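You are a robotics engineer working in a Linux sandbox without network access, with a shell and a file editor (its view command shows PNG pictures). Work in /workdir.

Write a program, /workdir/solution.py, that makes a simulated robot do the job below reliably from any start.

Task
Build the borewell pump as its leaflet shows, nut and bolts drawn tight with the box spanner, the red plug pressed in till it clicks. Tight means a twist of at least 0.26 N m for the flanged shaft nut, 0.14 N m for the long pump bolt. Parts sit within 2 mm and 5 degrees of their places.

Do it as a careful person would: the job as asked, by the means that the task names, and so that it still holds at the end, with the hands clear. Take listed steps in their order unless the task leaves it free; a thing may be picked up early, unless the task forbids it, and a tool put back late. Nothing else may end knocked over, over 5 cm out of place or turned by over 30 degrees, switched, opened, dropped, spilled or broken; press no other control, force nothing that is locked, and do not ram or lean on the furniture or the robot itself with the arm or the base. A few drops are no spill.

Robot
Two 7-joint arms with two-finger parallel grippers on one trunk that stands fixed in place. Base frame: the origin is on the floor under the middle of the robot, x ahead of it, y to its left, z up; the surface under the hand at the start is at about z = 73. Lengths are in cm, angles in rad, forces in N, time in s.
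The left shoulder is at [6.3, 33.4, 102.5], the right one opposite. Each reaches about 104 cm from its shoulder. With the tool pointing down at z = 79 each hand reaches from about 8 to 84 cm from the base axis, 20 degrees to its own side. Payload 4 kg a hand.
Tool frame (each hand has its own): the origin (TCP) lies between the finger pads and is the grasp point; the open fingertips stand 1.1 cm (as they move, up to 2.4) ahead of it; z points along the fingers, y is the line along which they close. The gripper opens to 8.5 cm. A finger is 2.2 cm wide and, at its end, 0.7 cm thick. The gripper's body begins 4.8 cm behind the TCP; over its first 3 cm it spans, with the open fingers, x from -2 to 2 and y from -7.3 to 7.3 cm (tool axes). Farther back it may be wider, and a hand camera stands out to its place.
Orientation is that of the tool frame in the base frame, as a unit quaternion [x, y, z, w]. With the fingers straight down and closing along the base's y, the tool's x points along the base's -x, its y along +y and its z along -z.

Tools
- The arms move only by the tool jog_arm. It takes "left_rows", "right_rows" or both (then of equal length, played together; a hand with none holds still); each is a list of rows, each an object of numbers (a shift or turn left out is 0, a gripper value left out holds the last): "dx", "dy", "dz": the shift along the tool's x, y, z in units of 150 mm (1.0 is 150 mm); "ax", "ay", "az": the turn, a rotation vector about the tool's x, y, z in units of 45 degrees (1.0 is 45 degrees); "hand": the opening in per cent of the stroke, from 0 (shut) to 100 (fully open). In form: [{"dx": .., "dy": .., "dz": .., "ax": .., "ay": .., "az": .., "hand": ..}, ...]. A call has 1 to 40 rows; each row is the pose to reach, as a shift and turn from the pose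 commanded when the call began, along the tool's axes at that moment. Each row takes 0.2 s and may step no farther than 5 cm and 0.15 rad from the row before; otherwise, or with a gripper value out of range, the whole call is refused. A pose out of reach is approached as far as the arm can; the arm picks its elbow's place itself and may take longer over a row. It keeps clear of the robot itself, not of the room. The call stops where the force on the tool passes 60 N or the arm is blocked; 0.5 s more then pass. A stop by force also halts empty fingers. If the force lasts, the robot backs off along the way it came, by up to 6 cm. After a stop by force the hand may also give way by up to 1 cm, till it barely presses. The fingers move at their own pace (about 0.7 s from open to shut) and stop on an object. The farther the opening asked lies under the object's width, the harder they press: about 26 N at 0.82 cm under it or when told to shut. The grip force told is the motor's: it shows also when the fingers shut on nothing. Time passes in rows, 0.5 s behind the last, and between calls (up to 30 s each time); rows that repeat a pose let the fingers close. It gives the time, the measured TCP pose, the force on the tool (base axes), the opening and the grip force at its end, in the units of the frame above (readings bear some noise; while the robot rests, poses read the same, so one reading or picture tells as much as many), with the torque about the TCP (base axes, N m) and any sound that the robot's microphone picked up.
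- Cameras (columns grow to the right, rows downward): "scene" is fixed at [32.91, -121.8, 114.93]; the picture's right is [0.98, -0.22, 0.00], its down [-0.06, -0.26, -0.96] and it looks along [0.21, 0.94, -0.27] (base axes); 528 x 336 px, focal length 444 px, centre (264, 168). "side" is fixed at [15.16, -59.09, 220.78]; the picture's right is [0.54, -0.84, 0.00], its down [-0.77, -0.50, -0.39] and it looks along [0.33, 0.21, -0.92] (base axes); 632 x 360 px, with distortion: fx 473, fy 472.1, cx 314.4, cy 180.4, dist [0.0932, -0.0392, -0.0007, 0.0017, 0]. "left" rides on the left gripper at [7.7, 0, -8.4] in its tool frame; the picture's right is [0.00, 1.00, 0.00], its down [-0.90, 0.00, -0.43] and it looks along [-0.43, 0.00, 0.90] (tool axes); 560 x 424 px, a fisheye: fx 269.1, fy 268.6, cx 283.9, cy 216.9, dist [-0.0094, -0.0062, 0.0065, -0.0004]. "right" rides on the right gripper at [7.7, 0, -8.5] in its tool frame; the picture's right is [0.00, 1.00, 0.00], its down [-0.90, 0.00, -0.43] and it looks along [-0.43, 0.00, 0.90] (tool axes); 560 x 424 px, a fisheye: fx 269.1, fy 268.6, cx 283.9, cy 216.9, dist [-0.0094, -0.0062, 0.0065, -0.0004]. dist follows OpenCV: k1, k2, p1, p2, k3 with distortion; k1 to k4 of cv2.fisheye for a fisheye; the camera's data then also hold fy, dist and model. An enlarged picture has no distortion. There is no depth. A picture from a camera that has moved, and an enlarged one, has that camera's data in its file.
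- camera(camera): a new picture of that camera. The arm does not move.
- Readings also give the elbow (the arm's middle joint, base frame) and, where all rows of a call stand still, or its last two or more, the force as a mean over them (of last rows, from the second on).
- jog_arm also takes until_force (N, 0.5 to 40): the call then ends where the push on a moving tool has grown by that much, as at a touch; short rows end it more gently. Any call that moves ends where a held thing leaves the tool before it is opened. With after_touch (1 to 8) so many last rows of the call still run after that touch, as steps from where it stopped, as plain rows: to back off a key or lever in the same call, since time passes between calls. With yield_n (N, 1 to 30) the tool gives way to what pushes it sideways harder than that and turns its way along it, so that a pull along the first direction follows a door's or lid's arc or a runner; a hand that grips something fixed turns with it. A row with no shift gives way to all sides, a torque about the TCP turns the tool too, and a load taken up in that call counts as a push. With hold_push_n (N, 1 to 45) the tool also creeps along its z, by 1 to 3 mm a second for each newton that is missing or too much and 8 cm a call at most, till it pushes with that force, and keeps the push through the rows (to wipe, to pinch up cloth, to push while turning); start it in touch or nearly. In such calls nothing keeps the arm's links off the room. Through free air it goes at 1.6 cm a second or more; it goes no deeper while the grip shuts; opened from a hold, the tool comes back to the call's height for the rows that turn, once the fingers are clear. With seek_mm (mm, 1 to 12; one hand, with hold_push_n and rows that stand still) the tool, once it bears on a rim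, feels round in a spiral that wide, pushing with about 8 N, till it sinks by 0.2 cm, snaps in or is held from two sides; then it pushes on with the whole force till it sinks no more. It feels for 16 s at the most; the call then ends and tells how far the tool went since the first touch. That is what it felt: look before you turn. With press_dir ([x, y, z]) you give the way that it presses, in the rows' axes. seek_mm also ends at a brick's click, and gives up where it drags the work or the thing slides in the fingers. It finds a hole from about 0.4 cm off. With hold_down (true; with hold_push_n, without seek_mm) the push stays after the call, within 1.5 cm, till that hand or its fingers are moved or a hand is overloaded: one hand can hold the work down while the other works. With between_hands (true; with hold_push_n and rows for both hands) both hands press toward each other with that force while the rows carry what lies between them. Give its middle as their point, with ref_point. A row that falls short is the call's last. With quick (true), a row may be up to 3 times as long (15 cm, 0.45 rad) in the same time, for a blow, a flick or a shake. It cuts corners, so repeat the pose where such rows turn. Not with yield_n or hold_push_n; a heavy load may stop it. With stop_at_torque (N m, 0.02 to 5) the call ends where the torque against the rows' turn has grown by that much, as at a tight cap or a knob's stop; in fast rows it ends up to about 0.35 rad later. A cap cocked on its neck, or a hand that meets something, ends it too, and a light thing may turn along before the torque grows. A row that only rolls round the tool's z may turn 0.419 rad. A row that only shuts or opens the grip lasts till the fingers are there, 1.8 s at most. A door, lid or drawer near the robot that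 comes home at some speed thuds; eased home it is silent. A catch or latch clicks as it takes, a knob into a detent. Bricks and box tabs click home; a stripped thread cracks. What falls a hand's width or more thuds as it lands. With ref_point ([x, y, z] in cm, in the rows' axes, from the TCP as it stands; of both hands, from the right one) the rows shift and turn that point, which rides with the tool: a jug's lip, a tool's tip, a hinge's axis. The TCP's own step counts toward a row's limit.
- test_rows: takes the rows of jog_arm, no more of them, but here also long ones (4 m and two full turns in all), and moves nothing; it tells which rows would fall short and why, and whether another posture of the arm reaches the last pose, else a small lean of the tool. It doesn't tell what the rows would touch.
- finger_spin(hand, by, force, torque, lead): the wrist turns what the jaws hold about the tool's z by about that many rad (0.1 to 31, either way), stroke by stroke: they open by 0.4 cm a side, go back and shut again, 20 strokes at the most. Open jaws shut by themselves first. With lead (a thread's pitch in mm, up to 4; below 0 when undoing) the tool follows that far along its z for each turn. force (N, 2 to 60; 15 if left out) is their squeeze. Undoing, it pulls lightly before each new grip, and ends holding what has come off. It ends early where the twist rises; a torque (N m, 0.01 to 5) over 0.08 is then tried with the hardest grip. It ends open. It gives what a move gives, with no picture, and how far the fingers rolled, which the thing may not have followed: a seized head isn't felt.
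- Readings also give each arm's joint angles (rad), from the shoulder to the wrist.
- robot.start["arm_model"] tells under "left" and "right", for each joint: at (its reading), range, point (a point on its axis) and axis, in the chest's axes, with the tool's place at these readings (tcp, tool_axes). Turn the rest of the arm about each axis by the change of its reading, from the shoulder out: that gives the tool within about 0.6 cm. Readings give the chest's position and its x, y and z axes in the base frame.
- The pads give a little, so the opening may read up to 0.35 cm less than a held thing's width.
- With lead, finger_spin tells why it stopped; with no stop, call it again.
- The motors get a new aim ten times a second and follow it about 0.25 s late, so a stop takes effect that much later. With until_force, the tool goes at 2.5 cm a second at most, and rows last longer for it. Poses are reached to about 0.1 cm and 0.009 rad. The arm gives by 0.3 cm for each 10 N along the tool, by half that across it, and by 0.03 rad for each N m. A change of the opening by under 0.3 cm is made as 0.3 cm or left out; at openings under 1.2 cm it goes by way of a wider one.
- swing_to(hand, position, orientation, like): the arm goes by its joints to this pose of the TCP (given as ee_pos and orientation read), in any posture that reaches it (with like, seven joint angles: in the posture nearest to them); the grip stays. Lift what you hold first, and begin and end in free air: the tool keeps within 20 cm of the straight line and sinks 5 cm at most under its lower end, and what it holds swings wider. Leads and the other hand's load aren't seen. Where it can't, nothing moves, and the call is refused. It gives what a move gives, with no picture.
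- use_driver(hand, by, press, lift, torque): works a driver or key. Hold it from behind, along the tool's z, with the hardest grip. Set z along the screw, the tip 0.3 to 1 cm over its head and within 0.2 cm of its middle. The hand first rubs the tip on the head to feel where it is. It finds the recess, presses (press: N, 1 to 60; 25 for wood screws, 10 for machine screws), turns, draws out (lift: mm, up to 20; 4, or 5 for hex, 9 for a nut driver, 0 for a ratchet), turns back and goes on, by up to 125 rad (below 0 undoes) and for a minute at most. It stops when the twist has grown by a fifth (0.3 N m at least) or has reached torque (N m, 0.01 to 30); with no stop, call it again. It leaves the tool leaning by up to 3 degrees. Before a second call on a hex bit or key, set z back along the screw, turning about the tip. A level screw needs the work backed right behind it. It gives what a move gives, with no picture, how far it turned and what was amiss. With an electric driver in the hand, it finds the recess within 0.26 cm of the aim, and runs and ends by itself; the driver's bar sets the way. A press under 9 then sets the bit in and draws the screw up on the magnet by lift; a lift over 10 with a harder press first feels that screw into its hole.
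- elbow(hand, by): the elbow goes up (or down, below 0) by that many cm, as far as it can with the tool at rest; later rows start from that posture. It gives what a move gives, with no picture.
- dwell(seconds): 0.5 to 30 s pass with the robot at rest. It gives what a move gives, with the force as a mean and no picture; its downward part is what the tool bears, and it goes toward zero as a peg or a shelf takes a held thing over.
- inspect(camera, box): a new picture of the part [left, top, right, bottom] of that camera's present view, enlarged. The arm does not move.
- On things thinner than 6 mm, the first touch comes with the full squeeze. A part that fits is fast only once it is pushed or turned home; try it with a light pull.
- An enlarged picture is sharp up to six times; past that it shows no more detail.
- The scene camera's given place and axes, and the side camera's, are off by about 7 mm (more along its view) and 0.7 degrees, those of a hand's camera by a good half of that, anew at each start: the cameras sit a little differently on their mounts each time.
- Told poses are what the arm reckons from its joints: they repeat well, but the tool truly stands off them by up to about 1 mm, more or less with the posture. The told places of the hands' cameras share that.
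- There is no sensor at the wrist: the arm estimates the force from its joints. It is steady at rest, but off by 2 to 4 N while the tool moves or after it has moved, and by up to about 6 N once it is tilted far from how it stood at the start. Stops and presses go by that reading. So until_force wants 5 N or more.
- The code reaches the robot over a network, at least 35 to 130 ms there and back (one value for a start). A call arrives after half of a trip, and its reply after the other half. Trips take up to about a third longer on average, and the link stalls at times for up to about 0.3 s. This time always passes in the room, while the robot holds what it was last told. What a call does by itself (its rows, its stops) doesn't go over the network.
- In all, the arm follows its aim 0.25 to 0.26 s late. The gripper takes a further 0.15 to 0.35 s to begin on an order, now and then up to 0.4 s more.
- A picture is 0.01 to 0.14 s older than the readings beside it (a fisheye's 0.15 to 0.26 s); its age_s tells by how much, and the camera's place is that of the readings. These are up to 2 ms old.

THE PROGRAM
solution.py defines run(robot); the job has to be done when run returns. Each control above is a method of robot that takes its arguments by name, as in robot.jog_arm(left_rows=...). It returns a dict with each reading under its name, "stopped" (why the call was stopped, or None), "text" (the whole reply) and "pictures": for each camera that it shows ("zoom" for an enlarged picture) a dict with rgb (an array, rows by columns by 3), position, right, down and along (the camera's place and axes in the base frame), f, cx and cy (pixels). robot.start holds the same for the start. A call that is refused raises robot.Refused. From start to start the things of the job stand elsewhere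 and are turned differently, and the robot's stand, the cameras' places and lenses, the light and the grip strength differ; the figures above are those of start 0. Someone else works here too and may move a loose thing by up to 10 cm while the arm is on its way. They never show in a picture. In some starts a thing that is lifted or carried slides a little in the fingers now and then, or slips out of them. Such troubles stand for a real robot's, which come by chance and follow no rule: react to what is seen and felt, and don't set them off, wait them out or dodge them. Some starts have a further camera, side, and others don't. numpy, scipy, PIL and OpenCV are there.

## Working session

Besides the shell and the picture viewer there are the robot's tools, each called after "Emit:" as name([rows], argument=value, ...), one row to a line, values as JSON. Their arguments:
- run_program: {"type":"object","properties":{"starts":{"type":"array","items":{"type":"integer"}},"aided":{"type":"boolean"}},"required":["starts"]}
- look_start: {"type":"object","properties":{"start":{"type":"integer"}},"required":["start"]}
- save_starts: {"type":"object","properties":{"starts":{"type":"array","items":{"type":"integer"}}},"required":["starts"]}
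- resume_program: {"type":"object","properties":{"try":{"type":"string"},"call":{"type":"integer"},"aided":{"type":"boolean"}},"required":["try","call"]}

Start 0 reads:
time_s: 0.0
left_ee_pos: [45.76, 4.33, 116.75]
left_orientation: [0.0, 1.0, 0.0, 0.0]
left_force: [0.0, 0.0, 0.0]
left_wrist_torque: [0.0, 0.0, 0.0]
left_gripper_width: 8.53
left_grip_force: 0.0
left_joint angles: [0.625, 0.456, 0.005, 0.876, -0.002, 1.81, 2.52]
left_elbow: [21.29, 22.61, 140.3]
right_ee_pos: [42.3, -34.26, 108.58]
right_orientation: [0.001, 1.0, 0.0, 0.001]
right_force: [0.0, 0.0, 0.0]
right_wrist_torque: [0.0, 0.0, 0.0]
right_gripper_width: 8.53
right_grip_force: 0.0
right_joint angles: [-0.988, 0.672, -1.742, 1.569, 0.667, 1.677, 2.423]
right_elbow: [19.1, -55.21, 135.79]
chest position: [0.0, 0.01, 102.47]
chest axes: [[1.0, 0.0004, 0.0], [-0.0004, 1.0, 0.0], [0.0, 0.0, 1.0]]
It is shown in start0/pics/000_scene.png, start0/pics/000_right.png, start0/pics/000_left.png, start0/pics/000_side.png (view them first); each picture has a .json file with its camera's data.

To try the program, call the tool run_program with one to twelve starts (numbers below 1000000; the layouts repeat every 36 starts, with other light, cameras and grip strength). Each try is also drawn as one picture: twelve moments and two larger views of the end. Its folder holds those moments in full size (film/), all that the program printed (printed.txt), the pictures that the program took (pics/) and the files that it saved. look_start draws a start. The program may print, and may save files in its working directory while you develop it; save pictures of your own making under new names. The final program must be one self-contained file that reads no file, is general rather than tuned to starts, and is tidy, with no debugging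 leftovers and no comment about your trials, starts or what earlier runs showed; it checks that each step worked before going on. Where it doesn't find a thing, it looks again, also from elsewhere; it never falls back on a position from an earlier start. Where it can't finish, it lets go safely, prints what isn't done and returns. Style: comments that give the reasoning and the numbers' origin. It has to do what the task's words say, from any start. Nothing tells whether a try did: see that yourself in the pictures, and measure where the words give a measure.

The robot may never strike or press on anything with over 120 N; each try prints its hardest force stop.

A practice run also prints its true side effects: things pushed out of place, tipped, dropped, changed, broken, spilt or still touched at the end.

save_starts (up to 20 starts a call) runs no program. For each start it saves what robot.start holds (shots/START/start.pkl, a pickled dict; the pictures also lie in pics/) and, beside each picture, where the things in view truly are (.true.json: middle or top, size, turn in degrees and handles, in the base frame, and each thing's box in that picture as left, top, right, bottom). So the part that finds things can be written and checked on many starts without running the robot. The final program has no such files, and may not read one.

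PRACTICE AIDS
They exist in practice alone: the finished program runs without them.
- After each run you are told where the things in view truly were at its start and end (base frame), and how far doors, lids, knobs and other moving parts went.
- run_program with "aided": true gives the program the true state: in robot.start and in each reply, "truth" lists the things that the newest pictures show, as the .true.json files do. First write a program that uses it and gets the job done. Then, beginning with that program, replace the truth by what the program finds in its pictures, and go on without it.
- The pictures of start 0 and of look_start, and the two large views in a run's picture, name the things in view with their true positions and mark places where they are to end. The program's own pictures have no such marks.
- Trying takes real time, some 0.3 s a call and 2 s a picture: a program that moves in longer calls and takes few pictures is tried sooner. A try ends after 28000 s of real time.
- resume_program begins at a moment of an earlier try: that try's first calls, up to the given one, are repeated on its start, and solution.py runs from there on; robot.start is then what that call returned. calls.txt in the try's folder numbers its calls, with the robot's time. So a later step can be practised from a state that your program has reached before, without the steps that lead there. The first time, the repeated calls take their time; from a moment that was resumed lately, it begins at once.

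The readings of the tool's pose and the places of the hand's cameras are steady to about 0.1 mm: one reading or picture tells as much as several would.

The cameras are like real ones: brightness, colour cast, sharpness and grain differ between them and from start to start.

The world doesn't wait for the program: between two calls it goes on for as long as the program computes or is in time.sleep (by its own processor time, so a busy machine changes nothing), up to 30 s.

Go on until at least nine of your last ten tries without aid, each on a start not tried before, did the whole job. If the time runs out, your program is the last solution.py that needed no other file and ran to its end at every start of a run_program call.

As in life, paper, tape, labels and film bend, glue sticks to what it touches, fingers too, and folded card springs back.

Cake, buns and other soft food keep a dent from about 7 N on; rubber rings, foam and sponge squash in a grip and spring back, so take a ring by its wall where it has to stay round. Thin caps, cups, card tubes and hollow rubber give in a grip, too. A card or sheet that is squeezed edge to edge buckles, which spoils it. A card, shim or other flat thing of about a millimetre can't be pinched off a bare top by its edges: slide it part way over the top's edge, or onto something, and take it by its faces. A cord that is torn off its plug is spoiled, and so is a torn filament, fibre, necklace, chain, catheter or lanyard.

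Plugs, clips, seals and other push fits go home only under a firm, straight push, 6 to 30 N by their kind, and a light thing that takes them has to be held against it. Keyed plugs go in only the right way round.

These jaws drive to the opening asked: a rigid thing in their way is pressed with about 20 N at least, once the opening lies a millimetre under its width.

```bash
cd /workdir; ls -laR . | head -100; nproc; free -g; python3 -V
```

```text
.:
total 16
drwxr-xr-x  4 agent agent 4096 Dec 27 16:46 .
drwxr-xr-x 22 root  root  4096 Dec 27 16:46 ..
drwxr-xr-x  2 agent agent 4096 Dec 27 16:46 pics
drwxr-xr-x  3 agent agent 4096 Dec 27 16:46 start0

./pics:
total 8
drwxr-xr-x 2 agent agent 4096 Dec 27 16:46 .
drwxr-xr-x 4 agent agent 4096 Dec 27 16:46 ..

./start0:
total 12
drwxr-xr-x 3 agent agent 4096 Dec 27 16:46 .
drwxr-xr-x 4 agent agent 4096 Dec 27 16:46 ..
drwxr-xr-x 2 agent agent 4096 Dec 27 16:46 pics

./start0/pics:
total 1468
drwxr-xr-x 2 agent agent   4096 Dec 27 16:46 .
drwxr-xr-x 3 agent agent   4096 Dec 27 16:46 ..
-rw-r--r-- 1 agent agent    270 Jan  1  1970 000_left.json
-rw-r--r-- 1 agent agent 391980 Jan  1  1970 000_left.png
-rw-r--r-- 1 agent agent    274 Jan  1  1970 000_right.json
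-rw-r--r-- 1 agent agent 381972 Jan  1  1970 000_right.png
-rw-r--r-- 1 agent agent    196 Jan  1  1970 000_scene.json
-rw-r--r-- 1 agent agent 307464 Jan  1  1970 000_scene.png
-rw-r--r-- 1 agent agent    275 Jan  1  1970 000_side.json
-rw-r--r-- 1 agent agent 387939 Jan  1  1970 000_side.png
2
               total        used        free      shared  buff/cache   available
Mem:               3           0           3           0           0           3
Swap:              0           0           0
Python 3.13.15
```

View /workdir/start0/pics/000_scene.png

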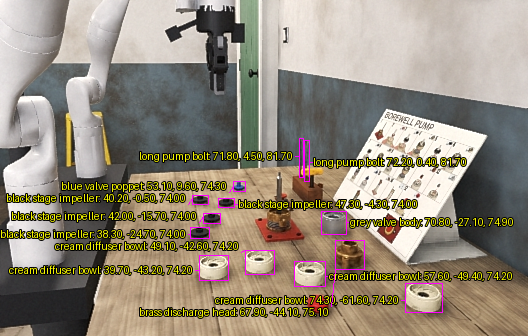

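View /workdir/start0/pics/000_right.png

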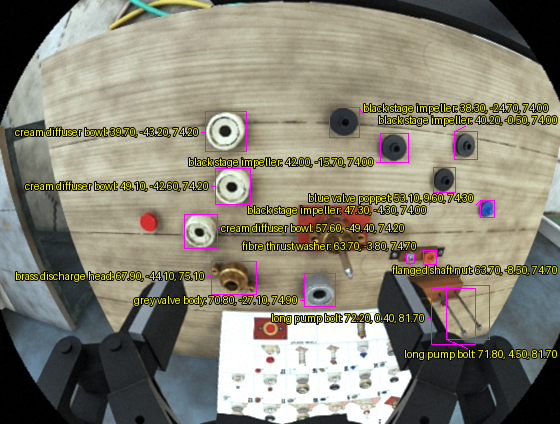

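View /workdir/start0/pics/000_left.png

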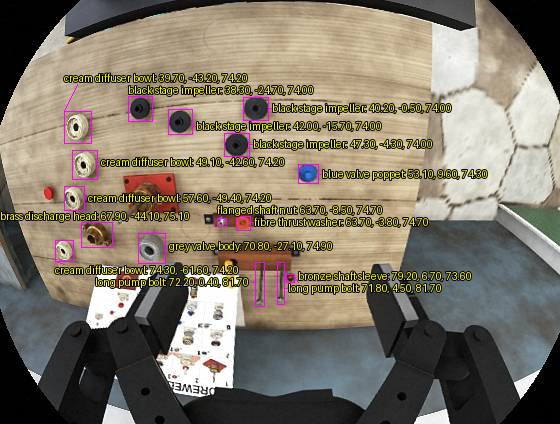

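View /workdir/start0/pics/000_side.png

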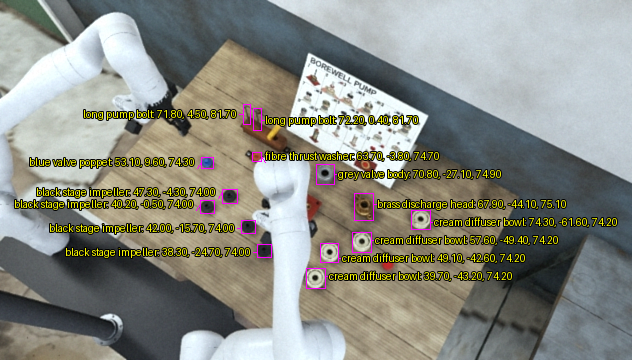

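Emit:
save_starts(starts=[0,1,2,3,4,5,6,7,8,9,10,11])

```text
shots/0: start.pkl, pics/000_scene.true.json, pics/000_right.true.json, pics/000_left.true.json, pics/000_side.true.json
shots/1: start.pkl, pics/000_scene.true.json, pics/000_right.true.json, pics/000_left.true.json, pics/000_side.true.json
shots/2: start.pkl, pics/000_scene.true.json, pics/000_right.true.json, pics/000_left.true.json, pics/000_side.true.json
shots/3: start.pkl, pics/000_scene.true.json, pics/000_right.true.json, pics/000_left.true.json, pics/000_side.true.json
shots/4: start.pkl, pics/000_scene.true.json, pics/000_right.true.json, pics/000_left.true.json, pics/000_side.true.json
shots/5: start.pkl, pics/000_scene.true.json, pics/000_right.true.json, pics/000_left.true.json, pics/000_side.true.json
shots/6: start.pkl, pics/000_scene.true.json, pics/000_right.true.json, pics/000_left.true.json, pics/000_side.true.json
shots/7: start.pkl, pics/000_scene.true.json, pics/000_right.true.json, pics/000_left.true.json, pics/000_side.true.json
shots/8: start.pkl, pics/000_scene.true.json, pics/000_right.true.json, pics/000_left.true.json, pics/000_side.true.json
shots/9: start.pkl, pics/000_scene.true.json, pics/000_right.true.json, pics/000_left.true.json, pics/000_side.true.json
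shots/10: start.pkl, pics/000_scene.true.json, pics/000_right.true.json, pics/000_left.true.json, pics/000_side.true.json
shots/11: start.pkl, pics/000_scene.true.json, pics/000_right.true.json, pics/000_left.true.json, pics/000_side.true.json
```

```bash
cd /workdir; cat start0/pics/*.json; pip list 2>/dev/null
```

```text
{"position": [38.02, 4.35, 125.22], "right": [-0.0019, 1.0, -0.0004], "down": [0.9025, 0.002, 0.4305], "along": [0.4305, 0.0004, -0.9025], "f": 269.1, "cx": 283.9, "cy": 216.9, "fy": 268.6, "dist": [-0.0094, -0.0062, 0.0065, -0.0004], "model": "fisheye", "age_s": 0.175}{"position": [34.61, -34.23, 116.97], "right": [0.0012, 1.0, -0.0011], "down": [0.9022, -0.0006, 0.4315], "along": [0.4315, -0.0015, -0.9022], "f": 269.1, "cx": 283.9, "cy": 216.9, "fy": 268.6, "dist": [-0.0094, -0.0062, 0.0065, -0.0004], "model": "fisheye", "age_s": 0.167}{"position": [32.91, -121.8, 114.93], "right": [0.9761, -0.2174, 0.0], "down": [-0.0576, -0.2586, -0.9643], "along": [0.2096, 0.9412, -0.265], "f": 443.9, "cx": 264.0, "cy": 168.0, "age_s": 0.057}{"position": [15.16, -59.09, 220.78], "right": [0.5411, -0.841, 0.0], "down": [-0.7748, -0.4985, -0.3889], "along": [0.3271, 0.2104, -0.9213], "f": 473.0, "cx": 314.4, "cy": 180.4, "fy": 472.1, "dist": [0.0932, -0.0392, -0.0007, 0.0017, 0], "model": "radial", "age_s": 0.101}
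```

```bash
cd /workdir; ls shots/0 shots/0/pics; cat shots/0/pics/000_right.true.json; echo; python3 -c "
import pickle
s=pickle.load(open('shots/0/start.pkl','rb'))
for k,v in s.items():
    if k=='pictures':
        for c,p in v.items(): print(c,{a:(b if a!='rgb' else b.shape) for a,b in p.items()})
    else: print(k,':',v)
import numpy, scipy, cv2, PIL
print(numpy.__version__, scipy.__version__, cv2.__version__, PIL.__version__)
"
```

```text
shots/0:
pics
start.pkl

shots/0/pics:
000_left.json
000_left.png
000_left.true.json
000_right.json
000_right.png
000_right.true.json
000_scene.json
000_scene.png
000_scene.true.json
000_side.json
000_side.png
000_side.true.json
{"time_s": 0.0, "things": [{"name": "fibre thrust washer", "centre": [63.7, -3.8, 74.7], "size": [3.0, 3.0, 0.4], "yaw": -90.0, "tilt": 0, "foot_top_z": [74.5, 74.9], "box": [423, 250, 436, 264]}, {"name": "black stage impeller", "centre": [40.2, -0.5, 74.0], "size": [4.5, 4.5, 2.0], "yaw": -94.0, "tilt": 0, "foot_top_z": [73.0, 75.0], "box": [454, 131, 477, 159]}, {"name": "cream diffuser bowl", "centre": [57.6, -49.4, 74.2], "size": [5.8, 5.8, 2.4], "yaw": 7.0, "tilt": 0, "foot_top_z": [73.0, 75.5], "box": [184, 214, 217, 248]}, {"name": "black stage impeller", "centre": [38.3, -24.7, 74.0], "size": [4.5, 4.5, 2.0], "yaw": 118.0, "tilt": 0, "foot_top_z": [73.0, 75.0], "box": [329, 107, 359, 137]}, {"name": "cream diffuser bowl", "centre": [39.7, -43.2, 74.2], "size": [5.8, 5.8, 2.4], "yaw": 95.0, "tilt": 0, "foot_top_z": [73.0, 75.5], "box": [205, 111, 246, 151]}, {"name": "black stage impeller", "centre": [42.0, -15.7, 74.0], "size": [4.5, 4.5, 2.0], "yaw": 62.0, "tilt": 0, "foot_top_z": [73.0, 75.0], "box": [380, 133, 408, 162]}, {"name": "cream diffuser bowl", "centre": [49.1, -42.6, 74.2], "size":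 [5.8, 5.8, 2.4], "yaw": 105.0, "tilt": 0, "foot_top_z": [73.0, 75.5], "box": [215, 168, 250, 204]}, {"name": "black stage impeller", "centre": [47.3, -4.3, 74.0], "size": [4.5, 4.5, 2.0], "yaw": -80.0, "tilt": 0, "foot_top_z": [73.0, 75.0], "box": [433, 167, 455, 192]}, {"name": "cream diffuser bowl", "centre": [74.3, -61.6, 74.2], "size": [5.8, 5.8, 2.4], "yaw": 61.0, "tilt": 0, "foot_top_z": [73.0, 75.5]}, {"name": "bronze shaft sleeve", "centre": [79.2, 6.7, 73.6], "size": [1.9, 1.9, 1.2], "yaw": 149.0, "tilt": 0, "foot_top_z": [73.0, 74.2]}, {"name": "grey valve body", "centre": [70.8, -27.1, 74.9], "size": [5.8, 5.8, 3.8], "yaw": 45.0, "tilt": 0, "foot_top_z": [73.0, 76.9], "box": [304, 273, 335, 306]}, {"name": "blue valve poppet", "centre": [53.1, 9.6, 74.3], "size": [3.8, 3.8, 2.6], "yaw": 50.0, "tilt": 0, "foot_top_z": [73.0, 75.6], "box": [480, 200, 494, 217]}, {"name": "brass discharge head", "centre": [67.9, -44.1, 75.1], "size": [9.5, 5.8, 4.2], "yaw": 58.0, "tilt": 0, "foot_top_z": [73.0, 77.2], "box": [211, 261, 256, 294]}, {"name": "flanged shaft nut", "centre": [63.7, -8.5, 74.7], "size": [1.9, 1.9, 1.0], "yaw": -90.0, "tilt": 0, "foot_top_z": [74.2, 75.2], "box": [406, 253, 414, 263]}, {"name": "long pump bolt", "centre": [71.8, 4.5, 81.7], "size": [1.3, 1.3, 16.6], "yaw": -90.0, "tilt": 2, "foot_top_z": [73.4, 90.0], "box": [446, 285, 489, 339]}, {"name": "long pump bolt", "centre": [72.2, 0.4, 81.7], "size": [1.3, 1.3, 16.6], "yaw": -90.0, "tilt": 2, "foot_top_z": [73.4, 90.0], "box": [431, 288, 475, 344]}]}
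stopped : None
text : time_s: 0.0
left_ee_pos: [45.76, 4.33, 116.75]
left_orientation: [0.0, 1.0, 0.0, 0.0]
left_force: [0.0, 0.0, 0.0]
left_wrist_torque: [0.0, 0.0, 0.0]
left_gripper_width: 8.53
left_grip_force: 0.0
left_joint angles: [0.625, 0.456, 0.005, 0.876, -0.002, 1.81, 2.52]
left_elbow: [21.29, 22.61, 140.3]
right_ee_pos: [42.3, -34.26, 108.58]
right_orientation: [0.001, 1.0, 0.0, 0.001]
right_force: [0.0, 0.0, 0.0]
right_wrist_torque: [0.0, 0.0, 0.0]
right_gripper_width: 8.53
right_grip_force: 0.0
right_joint angles: [-0.988, 0.672, -1.742, 1.569, 0.667, 1.677, 2.423]
right_elbow: [19.1, -55.21, 135.79]
chest position: [0.0, 0.01, 102.47]
chest axes: [[1.0, 0.0004, 0.0], [-0.0004, 1.0, 0.0], [0.0, 0.0, 1.0]]
time_s : 0.0
left_ee_pos : [45.76, 4.33, 116.75]
left_orientation : [0.0, 1.0, 0.0, 0.0]
left_force : [0.0, 0.0, 0.0]
left_wrist_torque : [0.0, 0.0, 0.0]
left_gripper_width : 8.53
left_grip_force : 0.0
left_joint angles : [0.625, 0.456, 0.005, 0.876, -0.002, 1.81, 2.52]
left_elbow : [21.29, 22.61, 140.3]
right_ee_pos : [42.3, -34.26, 108.58]
right_orientation : [0.001, 1.0, 0.0, 0.001]
right_force : [0.0, 0.0, 0.0]
right_wrist_torque : [0.0, 0.0, 0.0]
right_gripper_width : 8.53
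right_grip_force : 0.0
right_joint angles : [-0.988, 0.672, -1.742, 1.569, 0.667, 1.677, 2.423]
right_elbow : [19.1, -55.21, 135.79]
chest position : [0.0, 0.01, 102.47]
chest axes : [[1.0, 0.0004, 0.0], [-0.0004, 1.0, 0.0], [0.0, 0.0, 1.0]]
scene {'position': array([  32.91, -121.8 ,  114.93]), 'right': array([ 0.9761, -0.2174,  0.    ]), 'down': array([-0.0576, -0.2586, -0.9643]), 'along': array([ 0.2096,  0.9412, -0.265 ]), 'f': 443.9, 'cx': 264.0, 'cy': 168.0, 'age_s': 0.057, 'rgb': (336, 528, 3)}
right {'position': array([ 34.61, -34.23, 116.97]), 'right': array([ 0.0012,  1.    , -0.0011]), 'down': array([ 9.022e-01, -6.000e-04,  4.315e-01]), 'along': array([ 0.4315, -0.0015, -0.9022]), 'f': 269.1, 'cx': 283.9, 'cy': 216.9, 'fy': 268.6, 'dist': array([-0.0094, -0.0062,  0.0065, -0.0004]), 'model': 'fisheye', 'age_s': 0.167, 'rgb': (424, 560, 3)}
left {'position': array([ 38.02,   4.35, 125.22]), 'right': array([-1.9e-03,  1.0e+00, -4.0e-04]), 'down': array([0.9025, 0.002 , 0.4305]), 'along': array([ 4.305e-01,  4.000e-04, -9.025e-01]), 'f': 269.1, 'cx': 283.9, 'cy': 216.9, 'fy': 268.6, 'dist': array([-0.0094, -0.0062,  0.0065, -0.0004]), 'model': 'fisheye', 'age_s': 0.175, 'rgb': (424, 560, 3)}
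side {'position': array([ 15.16, -59.09, 220.78]), 'right': array([ 0.5411, -0.841 ,  0.    ]), 'down': array([-0.7748, -0.4985, -0.3889]), 'along': array([ 0.3271,  0.2104, -0.9213]), 'f': 473.0, 'cx': 314.4, 'cy': 180.4, 'fy': 472.1, 'dist': array([ 0.0932, -0.0392, -0.0007,  0.0017,  0.    ]), 'model': 'radial', 'age_s': 0.101, 'rgb': (360, 632, 3)}
arm_model : {'left': {'at': [0.625, 0.45501, 0.00559, 0.87685, -0.00244, 1.80973, 2.5206], 'range': [[-3.05433, 3.05433], [-2.19911, 2.19911], [-3.05433, 3.05433], [0.03491, 2.53073], [-3.05433, 3.05433], [-2.04204, 2.04204], [-3.05433, 3.05433]], 'point': [[6.0, 33.0, -12.84], [6.31, 33.44, 0.0], [14.19, 28.54, 18.9], [21.32, 22.61, 37.79], [37.42, 10.32, 42.72], [45.78, 4.32, 45.23], [45.77, 4.31, 28.48]], 'axis': [[0.0, 0.0, -1.0], [0.5851, 0.811, 0.0], [0.3565, -0.2572, 0.8982], [0.581, 0.8139, 0.0024], [0.7905, -0.565, 0.2365], [0.5815, 0.8136, 0.0001], [-0.0001, 0.0002, -1.0]], 'slides': [False, False, False, False, False, False, False], 'tcp': [45.77, 4.31, 14.28], 'tool_axes': [[-1.0, -0.0004, 0.0001], [-0.0004, 1.0, 0.0002], [-0.0001, 0.0002, -1.0]]}, 'right': {'at': [-0.98786, 0.67282, -1.74254, 1.56992, 0.66654, 1.67761, 2.42182], 'range': [[-3.05433, 3.05433], [-2.19911, 2.19911], [-3.05433, 3.05433], [0.03491, 2.53073], [-3.05433, 3.05433], [-2.04204, 2.04204], [-3.05433, 3.05433]], 'point': [[6.0, -33.0, -12.84], [5.55, -33.3, 0.0], [12.24, -44.59, 16.45], [19.09, -55.19, 33.3], [34.35, -41.21, 35.92], [42.27, -34.28, 37.06], [42.28, -34.27, 20.31]], 'axis': [[0.0, 0.0, 1.0], [0.8348, 0.5505, 0.0], [-0.3431, 0.5202, -0.7821], [-0.5669, 0.5493, 0.614], [-0.7493, -0.6535, -0.1072], [-0.6573, 0.7537, -0.0009], [-0.001, 0.0004, 1.0]], 'slides': [False, False, False, False, False, False, False], 'tcp': [42.29, -34.28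, 6.11], 'tool_axes': [[-1.0, 0.0026, -0.001], [0.0026, 1.0, -0.0004], [0.001, -0.0004, -1.0]]}}
2.3.5 1.16.1 4.12.0 12.3.0
```

```bash
cd /workdir; mkdir -p v; cat > sheet.py <<'E'
import sys, pickle, numpy as np
from PIL import Image, ImageDraw
def sheet(files, out, cols=3, scale=1.0, labels=True):
    ims=[Image.open(f).convert('RGB') for f in files]
    ims=[i.resize((int(i.width*scale),int(i.height*scale)),Image.LANCZOS) for i in ims]
    w=max(i.width for i in ims);h=max(i.height for i in ims)
    rows=(len(ims)+cols-1)//cols
    S=Image.new('RGB',(w*cols,h*rows))
    d=ImageDraw.Draw(S)
    for k,i in enumerate(ims):
        S.paste(i,((k%cols)*w,(k//cols)*h))
        if labels: d.text(((k%cols)*w+3,(k//cols)*h+3),files[k][-34:],fill=(255,255,0))
    S.save(out)
if __name__=='__main__':
    sheet(sys.argv[4:],sys.argv[1],int(sys.argv[2]),float(sys.argv[3]))
E
python3 sheet.py v/a.png 3 1 $(for i in 0 1 2 3 4 5 6 7 8 9 10 11; do echo shots/$i/pics/000_scene.png; done)
python3 sheet.py v/b.png 3 1 $(for i in 0 1 2 3 4 5 6 7 8 9 10 11; do echo shots/$i/pics/000_right.png; done)
python3 - <<'E'
import json,glob
for s in range(12):
    T={}
    for f in glob.glob(f'shots/{s}/pics/*.true.json'):
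        for t in json.load(open(f))['things']:
            T[(t['name'],tuple(t['centre']))]=t
    print('---',s)
    for k in sorted(T):
        t=T[k]
        if s<2: print({a:b for a,b in t.items() if a!='box'})
        else: print(t['name'].split()[-1],t['centre'],end='; ')
    print()
E
```

```text
--- 0
{'name': 'black stage impeller', 'centre': [38.3, -24.7, 74.0], 'size': [4.5, 4.5, 2.0], 'yaw': 118.0, 'tilt': 0, 'foot_top_z': [73.0, 75.0]}
{'name': 'black stage impeller', 'centre': [40.2, -0.5, 74.0], 'size': [4.5, 4.5, 2.0], 'yaw': -94.0, 'tilt': 0, 'foot_top_z': [73.0, 75.0]}
{'name': 'black stage impeller', 'centre': [42.0, -15.7, 74.0], 'size': [4.5, 4.5, 2.0], 'yaw': 62.0, 'tilt': 0, 'foot_top_z': [73.0, 75.0]}
{'name': 'black stage impeller', 'centre': [47.3, -4.3, 74.0], 'size': [4.5, 4.5, 2.0], 'yaw': -80.0, 'tilt': 0, 'foot_top_z': [73.0, 75.0]}
{'name': 'blue valve poppet', 'centre': [53.1, 9.6, 74.3], 'size': [3.8, 3.8, 2.6], 'yaw': 50.0, 'tilt': 0, 'foot_top_z': [73.0, 75.6]}
{'name': 'brass discharge head', 'centre': [67.9, -44.1, 75.1], 'size': [9.5, 5.8, 4.2], 'yaw': 58.0, 'tilt': 0, 'foot_top_z': [73.0, 77.2]}
{'name': 'bronze shaft sleeve', 'centre': [79.2, 6.7, 73.6], 'size': [1.9, 1.9, 1.2], 'yaw': 149.0, 'tilt': 0, 'foot_top_z': [73.0, 74.2]}
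{'name': 'cream diffuser bowl', 'centre': [39.7, -43.2, 74.2], 'size': [5.8, 5.8, 2.4], 'yaw': 95.0, 'tilt': 0, 'foot_top_z': [73.0, 75.5]}
{'name': 'cream diffuser bowl', 'centre': [49.1, -42.6, 74.2], 'size': [5.8, 5.8, 2.4], 'yaw': 105.0, 'tilt': 0, 'foot_top_z': [73.0, 75.5]}
{'name': 'cream diffuser bowl', 'centre': [57.6, -49.4, 74.2], 'size': [5.8, 5.8, 2.4], 'yaw': 7.0, 'tilt': 0, 'foot_top_z': [73.0, 75.5]}
{'name': 'cream diffuser bowl', 'centre': [74.3, -61.6, 74.2], 'size': [5.8, 5.8, 2.4], 'yaw': 61.0, 'tilt': 0, 'foot_top_z': [73.0, 75.5]}
{'name': 'fibre thrust washer', 'centre': [63.7, -3.8, 74.7], 'size': [3.0, 3.0, 0.4], 'yaw': -90.0, 'tilt': 0, 'foot_top_z': [74.5, 74.9]}
{'name': 'flanged shaft nut', 'centre': [63.7, -8.5, 74.7], 'size': [1.9, 1.9, 1.0], 'yaw': -90.0, 'tilt': 0, 'foot_top_z': [74.2, 75.2]}
{'name': 'grey valve body', 'centre': [70.8, -27.1, 74.9], 'size': [5.8, 5.8, 3.8], 'yaw': 45.0, 'tilt': 0, 'foot_top_z': [73.0, 76.9]}
{'name': 'long pump bolt', 'centre': [71.8, 4.5, 81.7], 'size': [1.3, 1.3, 16.6], 'yaw': -90.0, 'tilt': 2, 'foot_top_z': [73.4, 90.0]}
{'name': 'long pump bolt', 'centre': [72.2, 0.4, 81.7], 'size': [1.3, 1.3, 16.6], 'yaw': -90.0, 'tilt': 2, 'foot_top_z': [73.4, 90.0]}

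--- 1
{'name': 'black stage impeller', 'centre': [43.0, -9.8, 74.0], 'size': [4.5, 4.5, 2.0], 'yaw': -70.0, 'tilt': 0, 'foot_top_z': [73.0, 75.0]}
{'name': 'black stage impeller', 'centre': [62.4, 17.0, 74.0], 'size': [4.5, 4.5, 2.0], 'yaw': -159.0, 'tilt': 0, 'foot_top_z': [73.0, 75.0]}
{'name': 'black stage impeller', 'centre': [71.7, -16.7, 74.0], 'size': [4.5, 4.5, 2.0], 'yaw': -166.0, 'tilt': 0, 'foot_top_z': [73.0, 75.0]}
{'name': 'black stage impeller', 'centre': [76.7, 13.9, 74.0], 'size': [4.5, 4.5, 2.0], 'yaw': 173.0, 'tilt': 0, 'foot_top_z': [73.0, 75.0]}
{'name': 'blue valve poppet', 'centre': [64.4, 7.4, 74.3], 'size': [3.8, 3.8, 2.6], 'yaw': -5.0, 'tilt': 0, 'foot_top_z': [73.0, 75.6]}
{'name': 'brass discharge head', 'centre': [80.3, -55.9, 75.1], 'size': [9.5, 5.8, 4.2], 'yaw': -167.0, 'tilt': 0, 'foot_top_z': [73.0, 77.2]}
{'name': 'bronze shaft sleeve', 'centre': [51.9, -6.9, 73.6], 'size': [1.9, 1.9, 1.2], 'yaw': 97.0, 'tilt': 0, 'foot_top_z': [73.0, 74.2]}
{'name': 'cream diffuser bowl', 'centre': [27.4, -40.9, 74.2], 'size': [5.8, 5.8, 2.4], 'yaw': 4.0, 'tilt': 0, 'foot_top_z': [73.0, 75.5]}
{'name': 'cream diffuser bowl', 'centre': [36.2, -22.0, 74.2], 'size': [5.8, 5.8, 2.4], 'yaw': 8.0, 'tilt': 0, 'foot_top_z': [73.0, 75.5]}
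{'name': 'cream diffuser bowl', 'centre': [48.9, -43.2, 74.2], 'size': [5.8, 5.8, 2.4], 'yaw': 106.0, 'tilt': 0, 'foot_top_z': [73.0, 75.5]}
{'name': 'cream diffuser bowl', 'centre': [49.9, -59.3, 74.2], 'size': [5.8, 5.8, 2.4], 'yaw': 94.0, 'tilt': 0, 'foot_top_z': [73.0, 75.5]}
{'name': 'fibre thrust washer', 'centre': [63.7, -3.8, 74.7], 'size': [3.0, 3.0, 0.4], 'yaw': -90.0, 'tilt': 0, 'foot_top_z': [74.5, 74.9]}
{'name': 'flanged shaft nut', 'centre': [63.7, -8.5, 74.7], 'size': [1.9, 1.9, 1.0], 'yaw': -90.0, 'tilt': 0, 'foot_top_z': [74.2, 75.2]}
{'name': 'grey valve body', 'centre': [64.0, -52.4, 74.9], 'size': [5.8, 5.8, 3.8], 'yaw': 87.0, 'tilt': 0, 'foot_top_z': [73.0, 76.9]}
{'name': 'long pump bolt', 'centre': [71.8, 4.5, 81.7], 'size': [1.3, 1.3, 16.6], 'yaw': -90.0, 'tilt': 2, 'foot_top_z': [73.4, 90.0]}
{'name': 'long pump bolt', 'centre': [72.2, 0.4, 81.7], 'size': [1.3, 1.3, 16.6], 'yaw': -90.0, 'tilt': 2, 'foot_top_z': [73.4, 90.0]}

--- 2
impeller [40.9, -12.5, 74.0]; impeller [49.6, -9.5, 74.0]; impeller [57.6, 9.5, 74.0]; impeller [71.8, -21.4, 74.0]; poppet [47.0, 13.7, 74.3]; head [47.9, -70.6, 75.1]; sleeve [89.0, 3.1, 73.6]; bowl [39.6, -59.2, 74.2]; bowl [42.5, -41.7, 74.2]; bowl [47.4, -22.6, 74.2]; bowl [64.0, -37.4, 74.2]; washer [63.7, -3.8, 74.7]; nut [63.7, -8.5, 74.7]; body [53.6, -39.9, 74.9]; bolt [71.8, 4.5, 81.7]; bolt [72.2, 0.4, 81.7]; 
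--- 3
impeller [39.5, -33.9, 74.0]; impeller [45.3, 8.7, 74.0]; impeller [48.0, -25.2, 74.0]; impeller [53.3, -5.1, 74.0]; poppet [70.8, -24.1, 74.3]; head [62.3, -72.6, 75.1]; sleeve [52.2, -15.2, 73.6]; bowl [33.8, -52.5, 74.2]; bowl [42.9, -42.7, 74.2]; bowl [47.1, -65.3, 74.2]; bowl [62.9, -46.7, 74.2]; washer [63.7, -8.8, 74.7]; nut [63.7, -13.5, 74.7]; body [70.0, -35.0, 74.9]; bolt [71.8, -0.5, 81.7]; bolt [72.2, -4.6, 81.7]; 
--- 4
impeller [51.3, -28.0, 74.0]; impeller [58.7, 11.5, 74.0]; impeller [67.0, 3.2, 74.0]; impeller [72.8, -40.4, 74.0]; poppet [57.1, 1.0, 74.3]; head [68.7, -61.7, 75.1]; sleeve [71.2, -20.0, 73.6]; bowl [44.2, -36.1, 74.2]; bowl [46.2, -74.6, 74.2]; bowl [47.4, -57.8, 74.2]; bowl [83.8, -61.2, 74.2]; washer [68.7, -8.8, 74.7]; nut [68.7, -13.5, 74.7]; body [51.2, -45.3, 74.9]; bolt [76.8, -0.5, 81.7]; bolt [77.2, -4.6, 81.7]; 
--- 5
impeller [37.9, -24.9, 74.0]; impeller [50.6, -35.6, 74.0]; impeller [68.7, 14.0, 74.0]; impeller [73.4, -27.2, 74.0]; poppet [54.5, 18.4, 74.3]; head [77.0, -55.0, 75.1]; sleeve [56.9, 7.9, 73.6]; bowl [32.4, -52.3, 74.2]; bowl [52.5, -42.8, 74.2]; bowl [52.7, -6.8, 74.2]; bowl [69.0, -15.8, 74.2]; washer [63.7, -3.8, 74.7]; nut [63.9, -9.8, 74.4]; body [65.7, -33.3, 74.9]; bolt [71.8, 4.5, 81.7]; bolt [72.2, 0.4, 81.7]; 
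--- 6
impeller [27.8, 7.5, 74.0]; impeller [44.0, 9.3, 74.0]; impeller [48.8, -13.5, 74.0]; impeller [73.5, -20.7, 74.0]; poppet [62.4, 13.8, 74.3]; head [69.1, -62.8, 75.1]; sleeve [53.8, 1.9, 73.6]; bowl [41.7, -53.5, 74.2]; bowl [45.1, -31.6, 74.2]; bowl [55.0, -45.7, 74.2]; bowl [65.4, -47.8, 74.2]; washer [63.7, -3.8, 74.7]; nut [63.7, -8.5, 74.7]; body [30.2, -35.6, 74.9]; bolt [71.8, 4.5, 81.7]; bolt [72.2, 0.4, 81.7]; 
--- 7
impeller [41.2, -29.0, 74.0]; impeller [51.8, -38.5, 74.0]; impeller [64.7, 12.1, 74.0]; impeller [66.9, -17.1, 74.0]; poppet [41.8, 3.2, 74.3]; head [49.5, -49.7, 75.1]; sleeve [46.5, -4.6, 73.6]; bowl [51.0, -62.2, 74.2]; bowl [60.8, -40.7, 74.2]; bowl [69.4, -40.6, 74.2]; bowl [70.9, -27.1, 74.2]; washer [63.7, -3.8, 74.7]; nut [63.6, -8.4, 74.7]; body [73.4, -61.7, 74.9]; bolt [71.8, 4.5, 81.7]; bolt [72.2, 0.4, 81.7]; 
--- 8
impeller [37.8, -10.1, 74.0]; impeller [55.1, -39.7, 74.0]; impeller [63.7, 14.0, 74.0]; impeller [66.1, -17.2, 74.0]; poppet [84.2, -0.4, 74.3]; head [67.6, -47.9, 75.1]; sleeve [40.7, 11.3, 73.6]; bowl [40.4, -56.4, 74.2]; bowl [46.0, -34.0, 74.2]; bowl [49.5, -53.8, 74.2]; bowl [51.7, -10.2, 74.2]; washer [63.7, -3.8, 74.7]; nut [63.7, -8.5, 74.7]; body [43.2, -66.6, 74.9]; bolt [71.8, 4.5, 81.7]; bolt [72.2, 0.4, 81.7]; 
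--- 9
impeller [38.8, 7.2, 74.0]; impeller [53.9, 5.9, 74.0]; impeller [65.6, -36.0, 74.0]; impeller [81.2, -0.1, 74.0]; poppet [77.5, 10.9, 74.3]; head [69.1, -47.4, 75.1]; sleeve [45.5, 1.2, 73.6]; bowl [41.8, -26.2, 74.2]; bowl [46.3, -50.5, 74.2]; bowl [63.6, -64.1, 74.2]; bowl [69.2, -20.8, 74.2]; washer [63.7, -3.8, 74.7]; nut [63.7, -8.5, 74.7]; body [55.9, -39.7, 74.9]; bolt [71.8, 4.5, 81.7]; bolt [72.2, 0.4, 81.7]; 
--- 10
impeller [43.8, -7.7, 74.0]; impeller [50.3, -15.8, 74.0]; impeller [69.1, -28.7, 74.0]; impeller [69.9, -17.3, 74.0]; poppet [63.3, 9.1, 74.3]; head [44.4, -65.6, 75.1]; sleeve [53.6, -9.4, 73.6]; bowl [38.3, -37.8, 74.2]; bowl [51.5, -37.3, 74.2]; bowl [54.0, -53.3, 74.2]; bowl [61.1, -42.0, 74.2]; washer [63.7, -3.8, 74.7]; nut [63.7, -8.5, 74.7]; body [36.1, -23.7, 74.9]; bolt [71.8, 4.5, 81.7]; bolt [72.2, 0.4, 81.7]; 
--- 11
impeller [30.8, 1.5, 74.0]; impeller [31.4, -23.8, 74.0]; impeller [51.7, -3.7, 74.0]; impeller [63.0, 10.7, 74.0]; poppet [63.0, 18.0, 74.3]; head [57.9, -71.0, 75.1]; sleeve [77.4, 1.2, 73.6]; bowl [40.3, -47.6, 74.2]; bowl [54.3, -53.6, 74.2]; bowl [58.8, -36.6, 74.2]; bowl [67.6, -33.9, 74.2]; washer [63.7, -3.8, 74.7]; nut [63.7, -8.5, 74.7]; body [68.9, -17.0, 74.9]; bolt [71.8, 4.5, 81.7]; bolt [72.2, 0.4, 81.7]; 
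```

View /workdir/v/a.png

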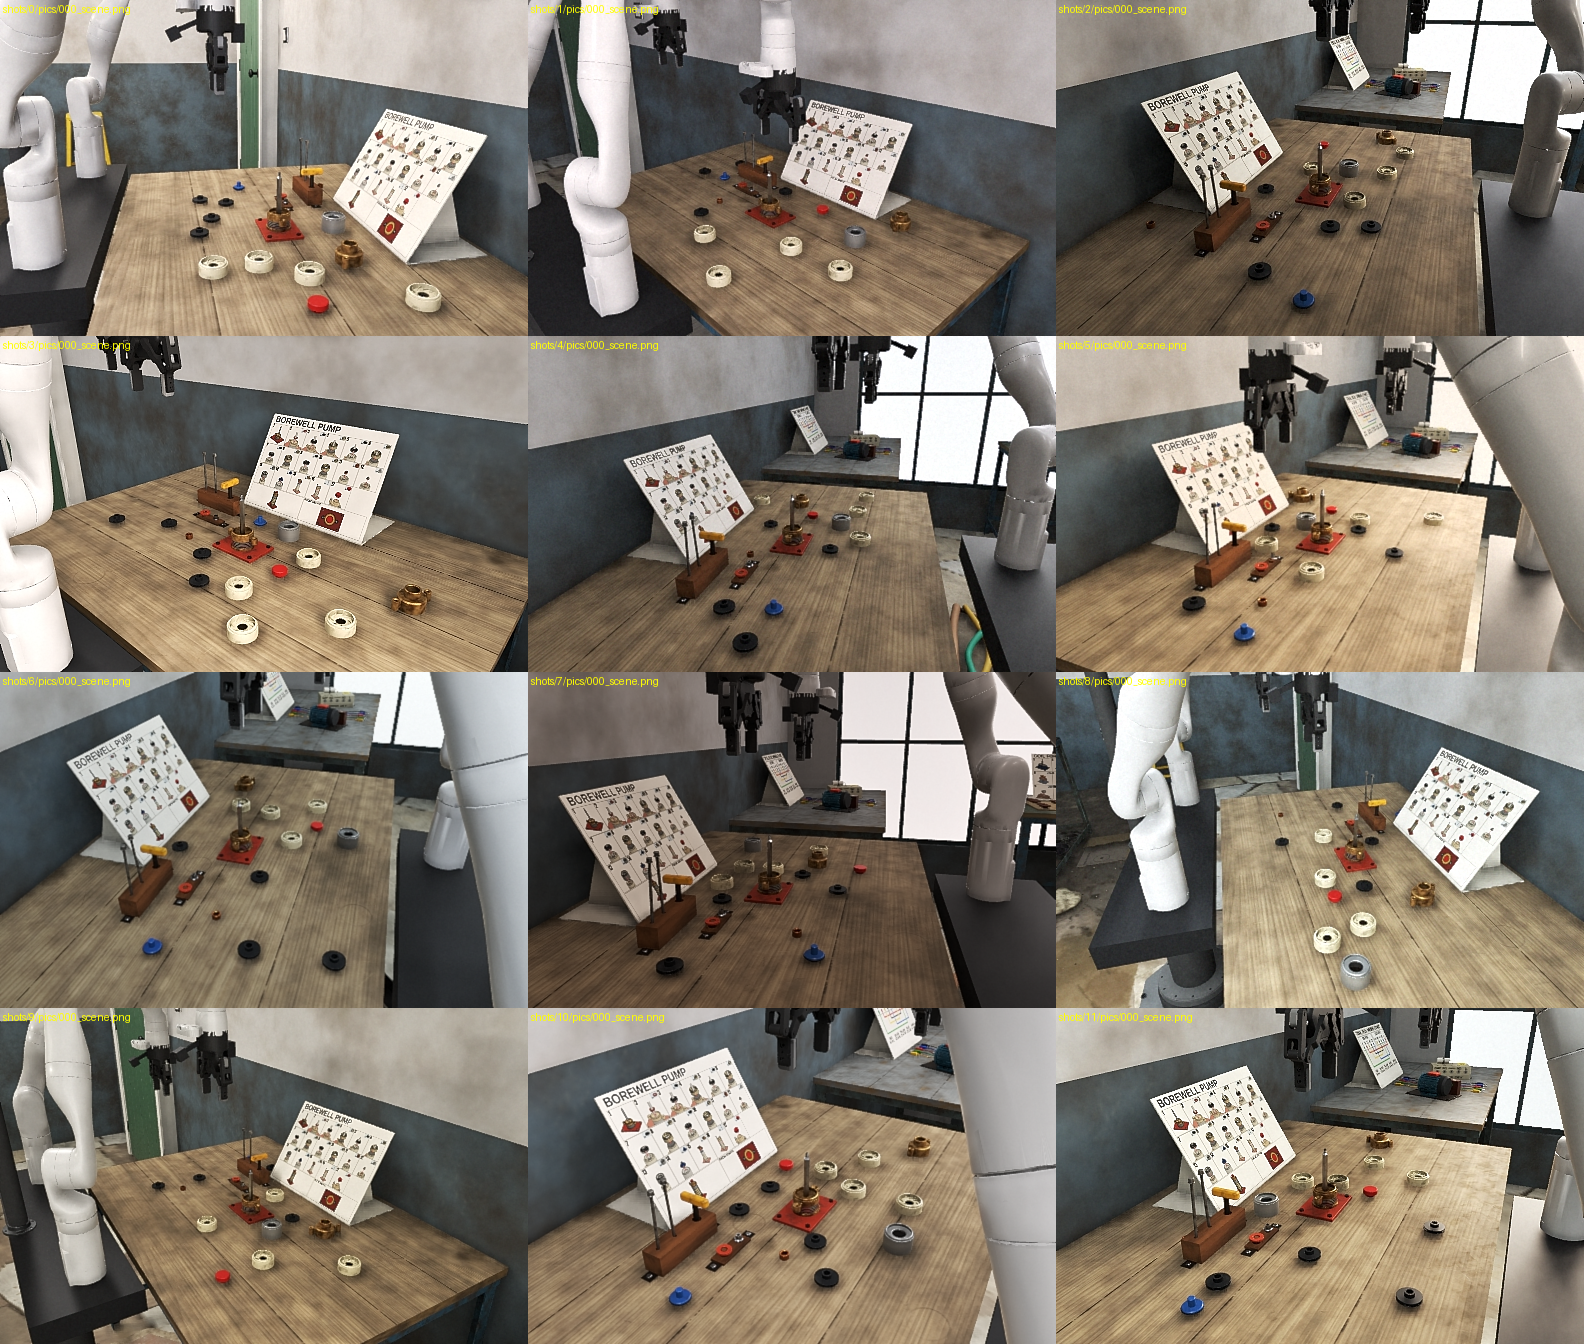

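View /workdir/v/b.png

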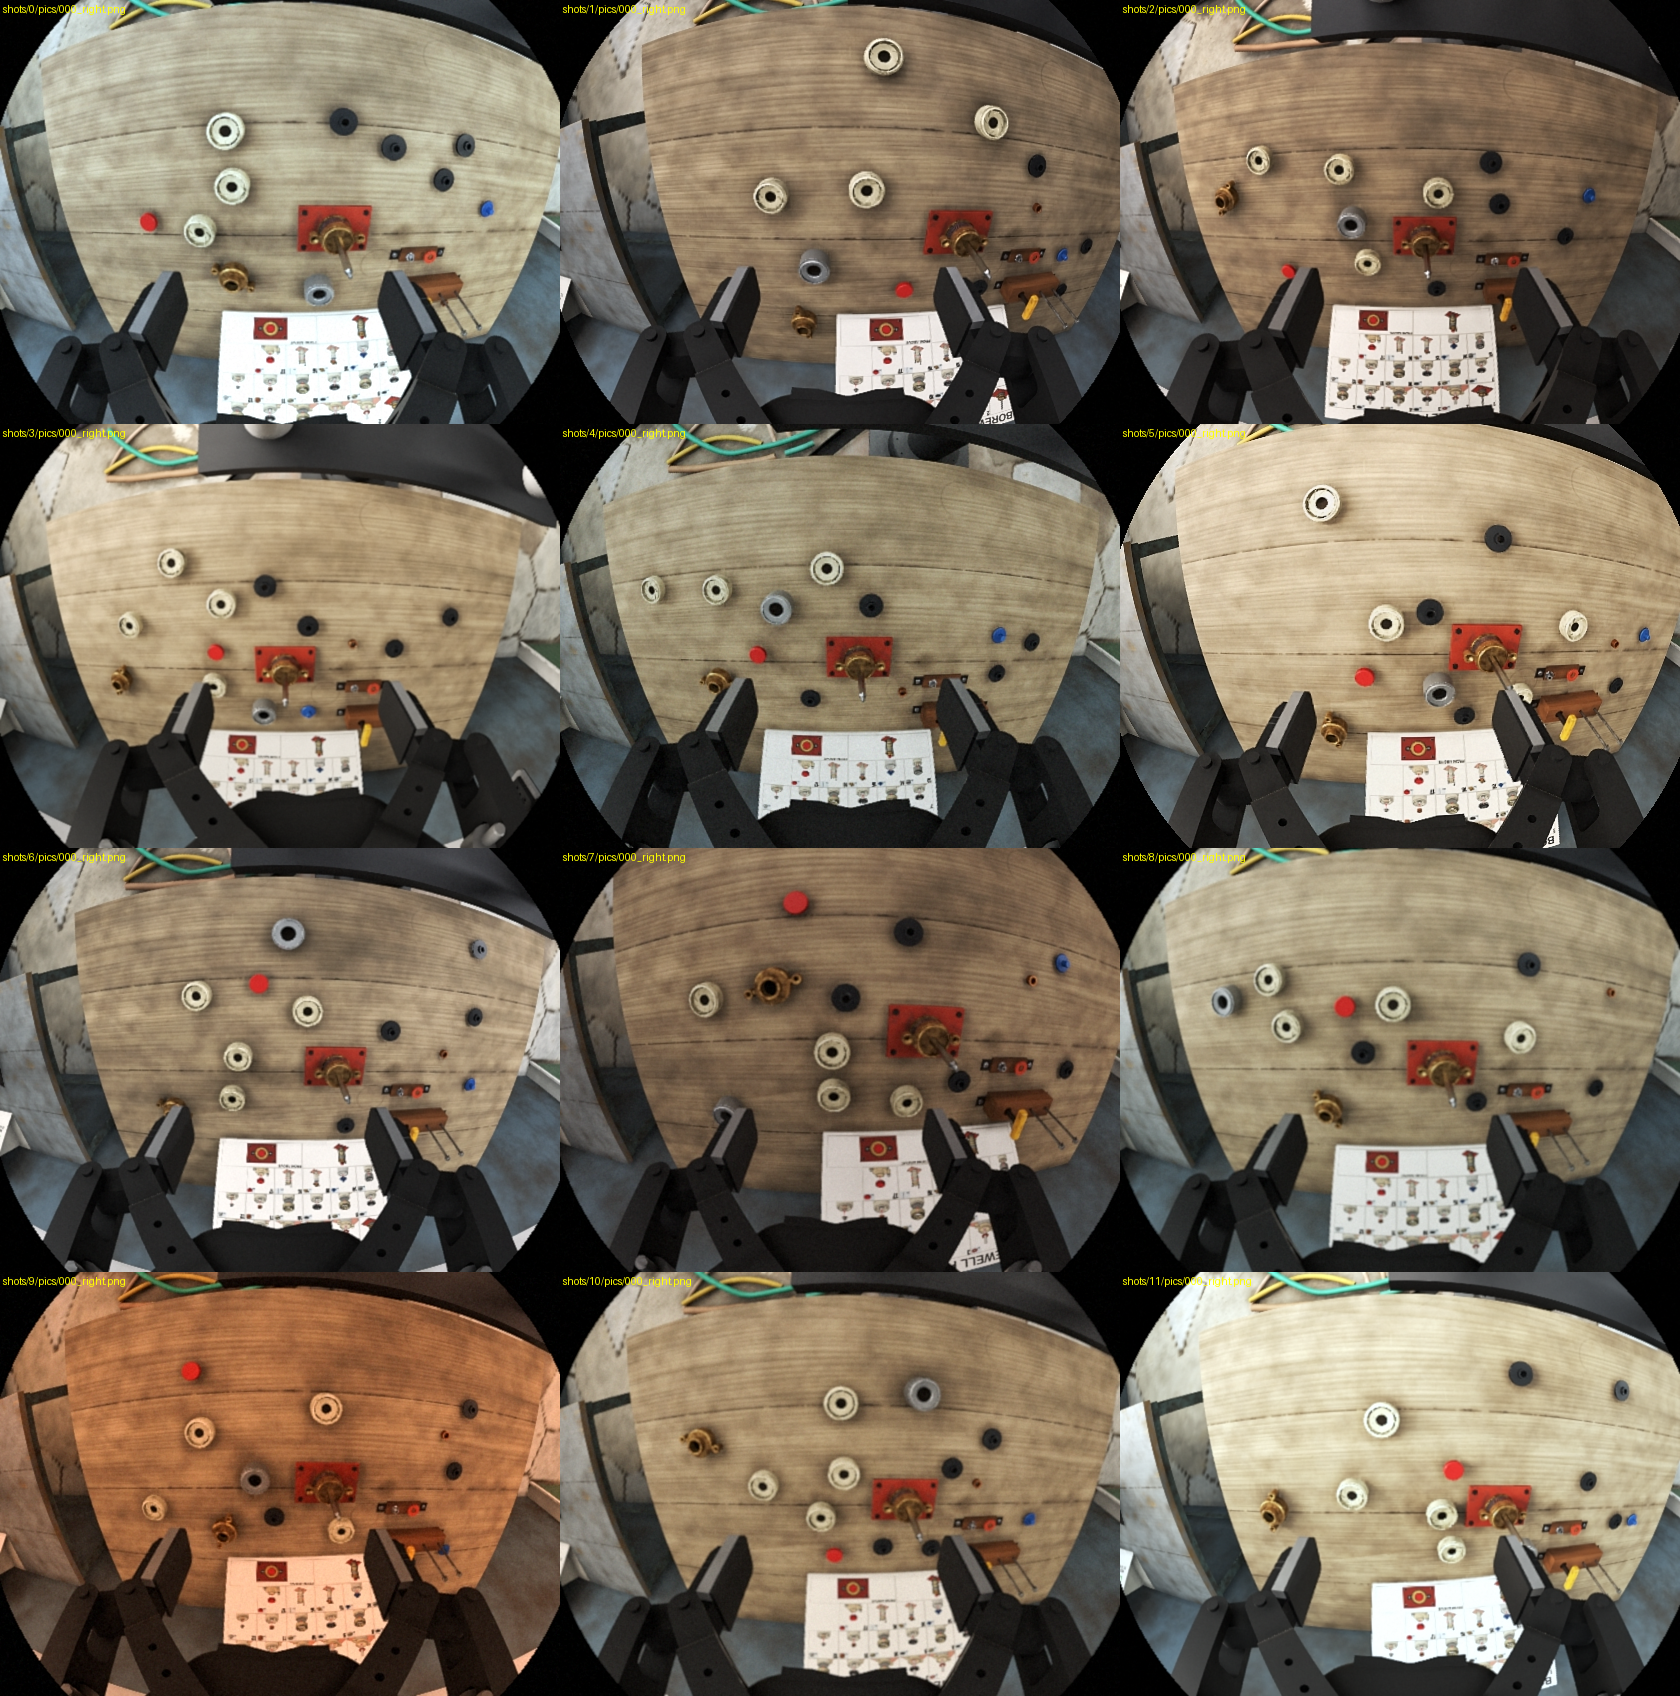

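```bash
cd /workdir; cat > lib0.py <<'E'
import numpy as np, cv2, pickle, math
from scipy.spatial.transform import Rotation as Rot
from PIL import Image
def Rdown(yaw=0.0):
    return Rot.from_euler('z',yaw).as_matrix()@np.diag([-1.,1.,-1.])
class Bot:
    def __init__(s,robot):
        s.r=robot; s.last=robot.start; s.n=0
        s.cmd={h:(np.array(robot.start[h+'_ee_pos']),Rot.from_quat(robot.start[h+'_orientation']).as_matrix()) for h in ('left','right')}
    def pose(s,h):
        return np.array(s.last[h+'_ee_pos']),Rot.from_quat(s.last[h+'_orientation']).as_matrix()
    def move(s,h,p,R=None,hand=None,step=4.0,**kw):
        p0,R0=s.pose(h)
        if R is None: R=R0
        d=R0.T@(np.array(p,float)-p0); w=Rot.from_matrix(R0.T@R).as_rotvec()
        n=max(1,int(math.ceil(max(np.linalg.norm(d)/step,np.linalg.norm(w)/0.14))))
        rows=[]
        for i in range(1,n+1):
            f=i/n
            row=dict(zip(('dx','dy','dz','ax','ay','az'),[float(v) for v in list(d*f/15)+list(w*f/(np.pi/4))]))
            if hand is not None: row['hand']=hand
            rows.append(row)
        s.last=s.r.jog_arm(**{h+'_rows':rows},**kw)
        return s.last
    def save(s,name,pic):
        Image.fromarray(pic['rgb']).save(name+'.png'); pickle.dump(pic,open(name+'.pkl','wb'))
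E
cat > ex1.py <<'E'
def run(robot):
    b=Bot(robot)
    print([m for m in dir(robot) if not m.startswith('_')])
    # camera looks at the leaflet
    R=Rdown()@Rot.from_euler('y',-0.5).as_matrix()
    print(R)
    r=b.move('right',[62,-30,98],R)
    print(r['text']); print(r.keys(), r['pictures'].keys())
    r=robot.camera(camera='right'); print(r['text'])
    b.save('leaf',r['pictures']['right'])
    for i,box in enumerate([[100,60,460,340]]):
        r=robot.inspect(camera='right',box=box); print(r['text'])
        print({k:(v if k!='rgb' else v.shape) for k,v in r['pictures']['zoom'].items()})
        b.save('leafz%d'%i,r['pictures']['zoom'])
    r=robot.inspect(camera='scene',box=[250,70,400,210]); print(r['text'])
    print({k:(v if k!='rgb' else v.shape) for k,v in r['pictures']['zoom'].items()})
    b.save('scenez',r['pictures']['zoom'])
E
cat lib0.py ex1.py > solution.py
```

```text
(no output)
```

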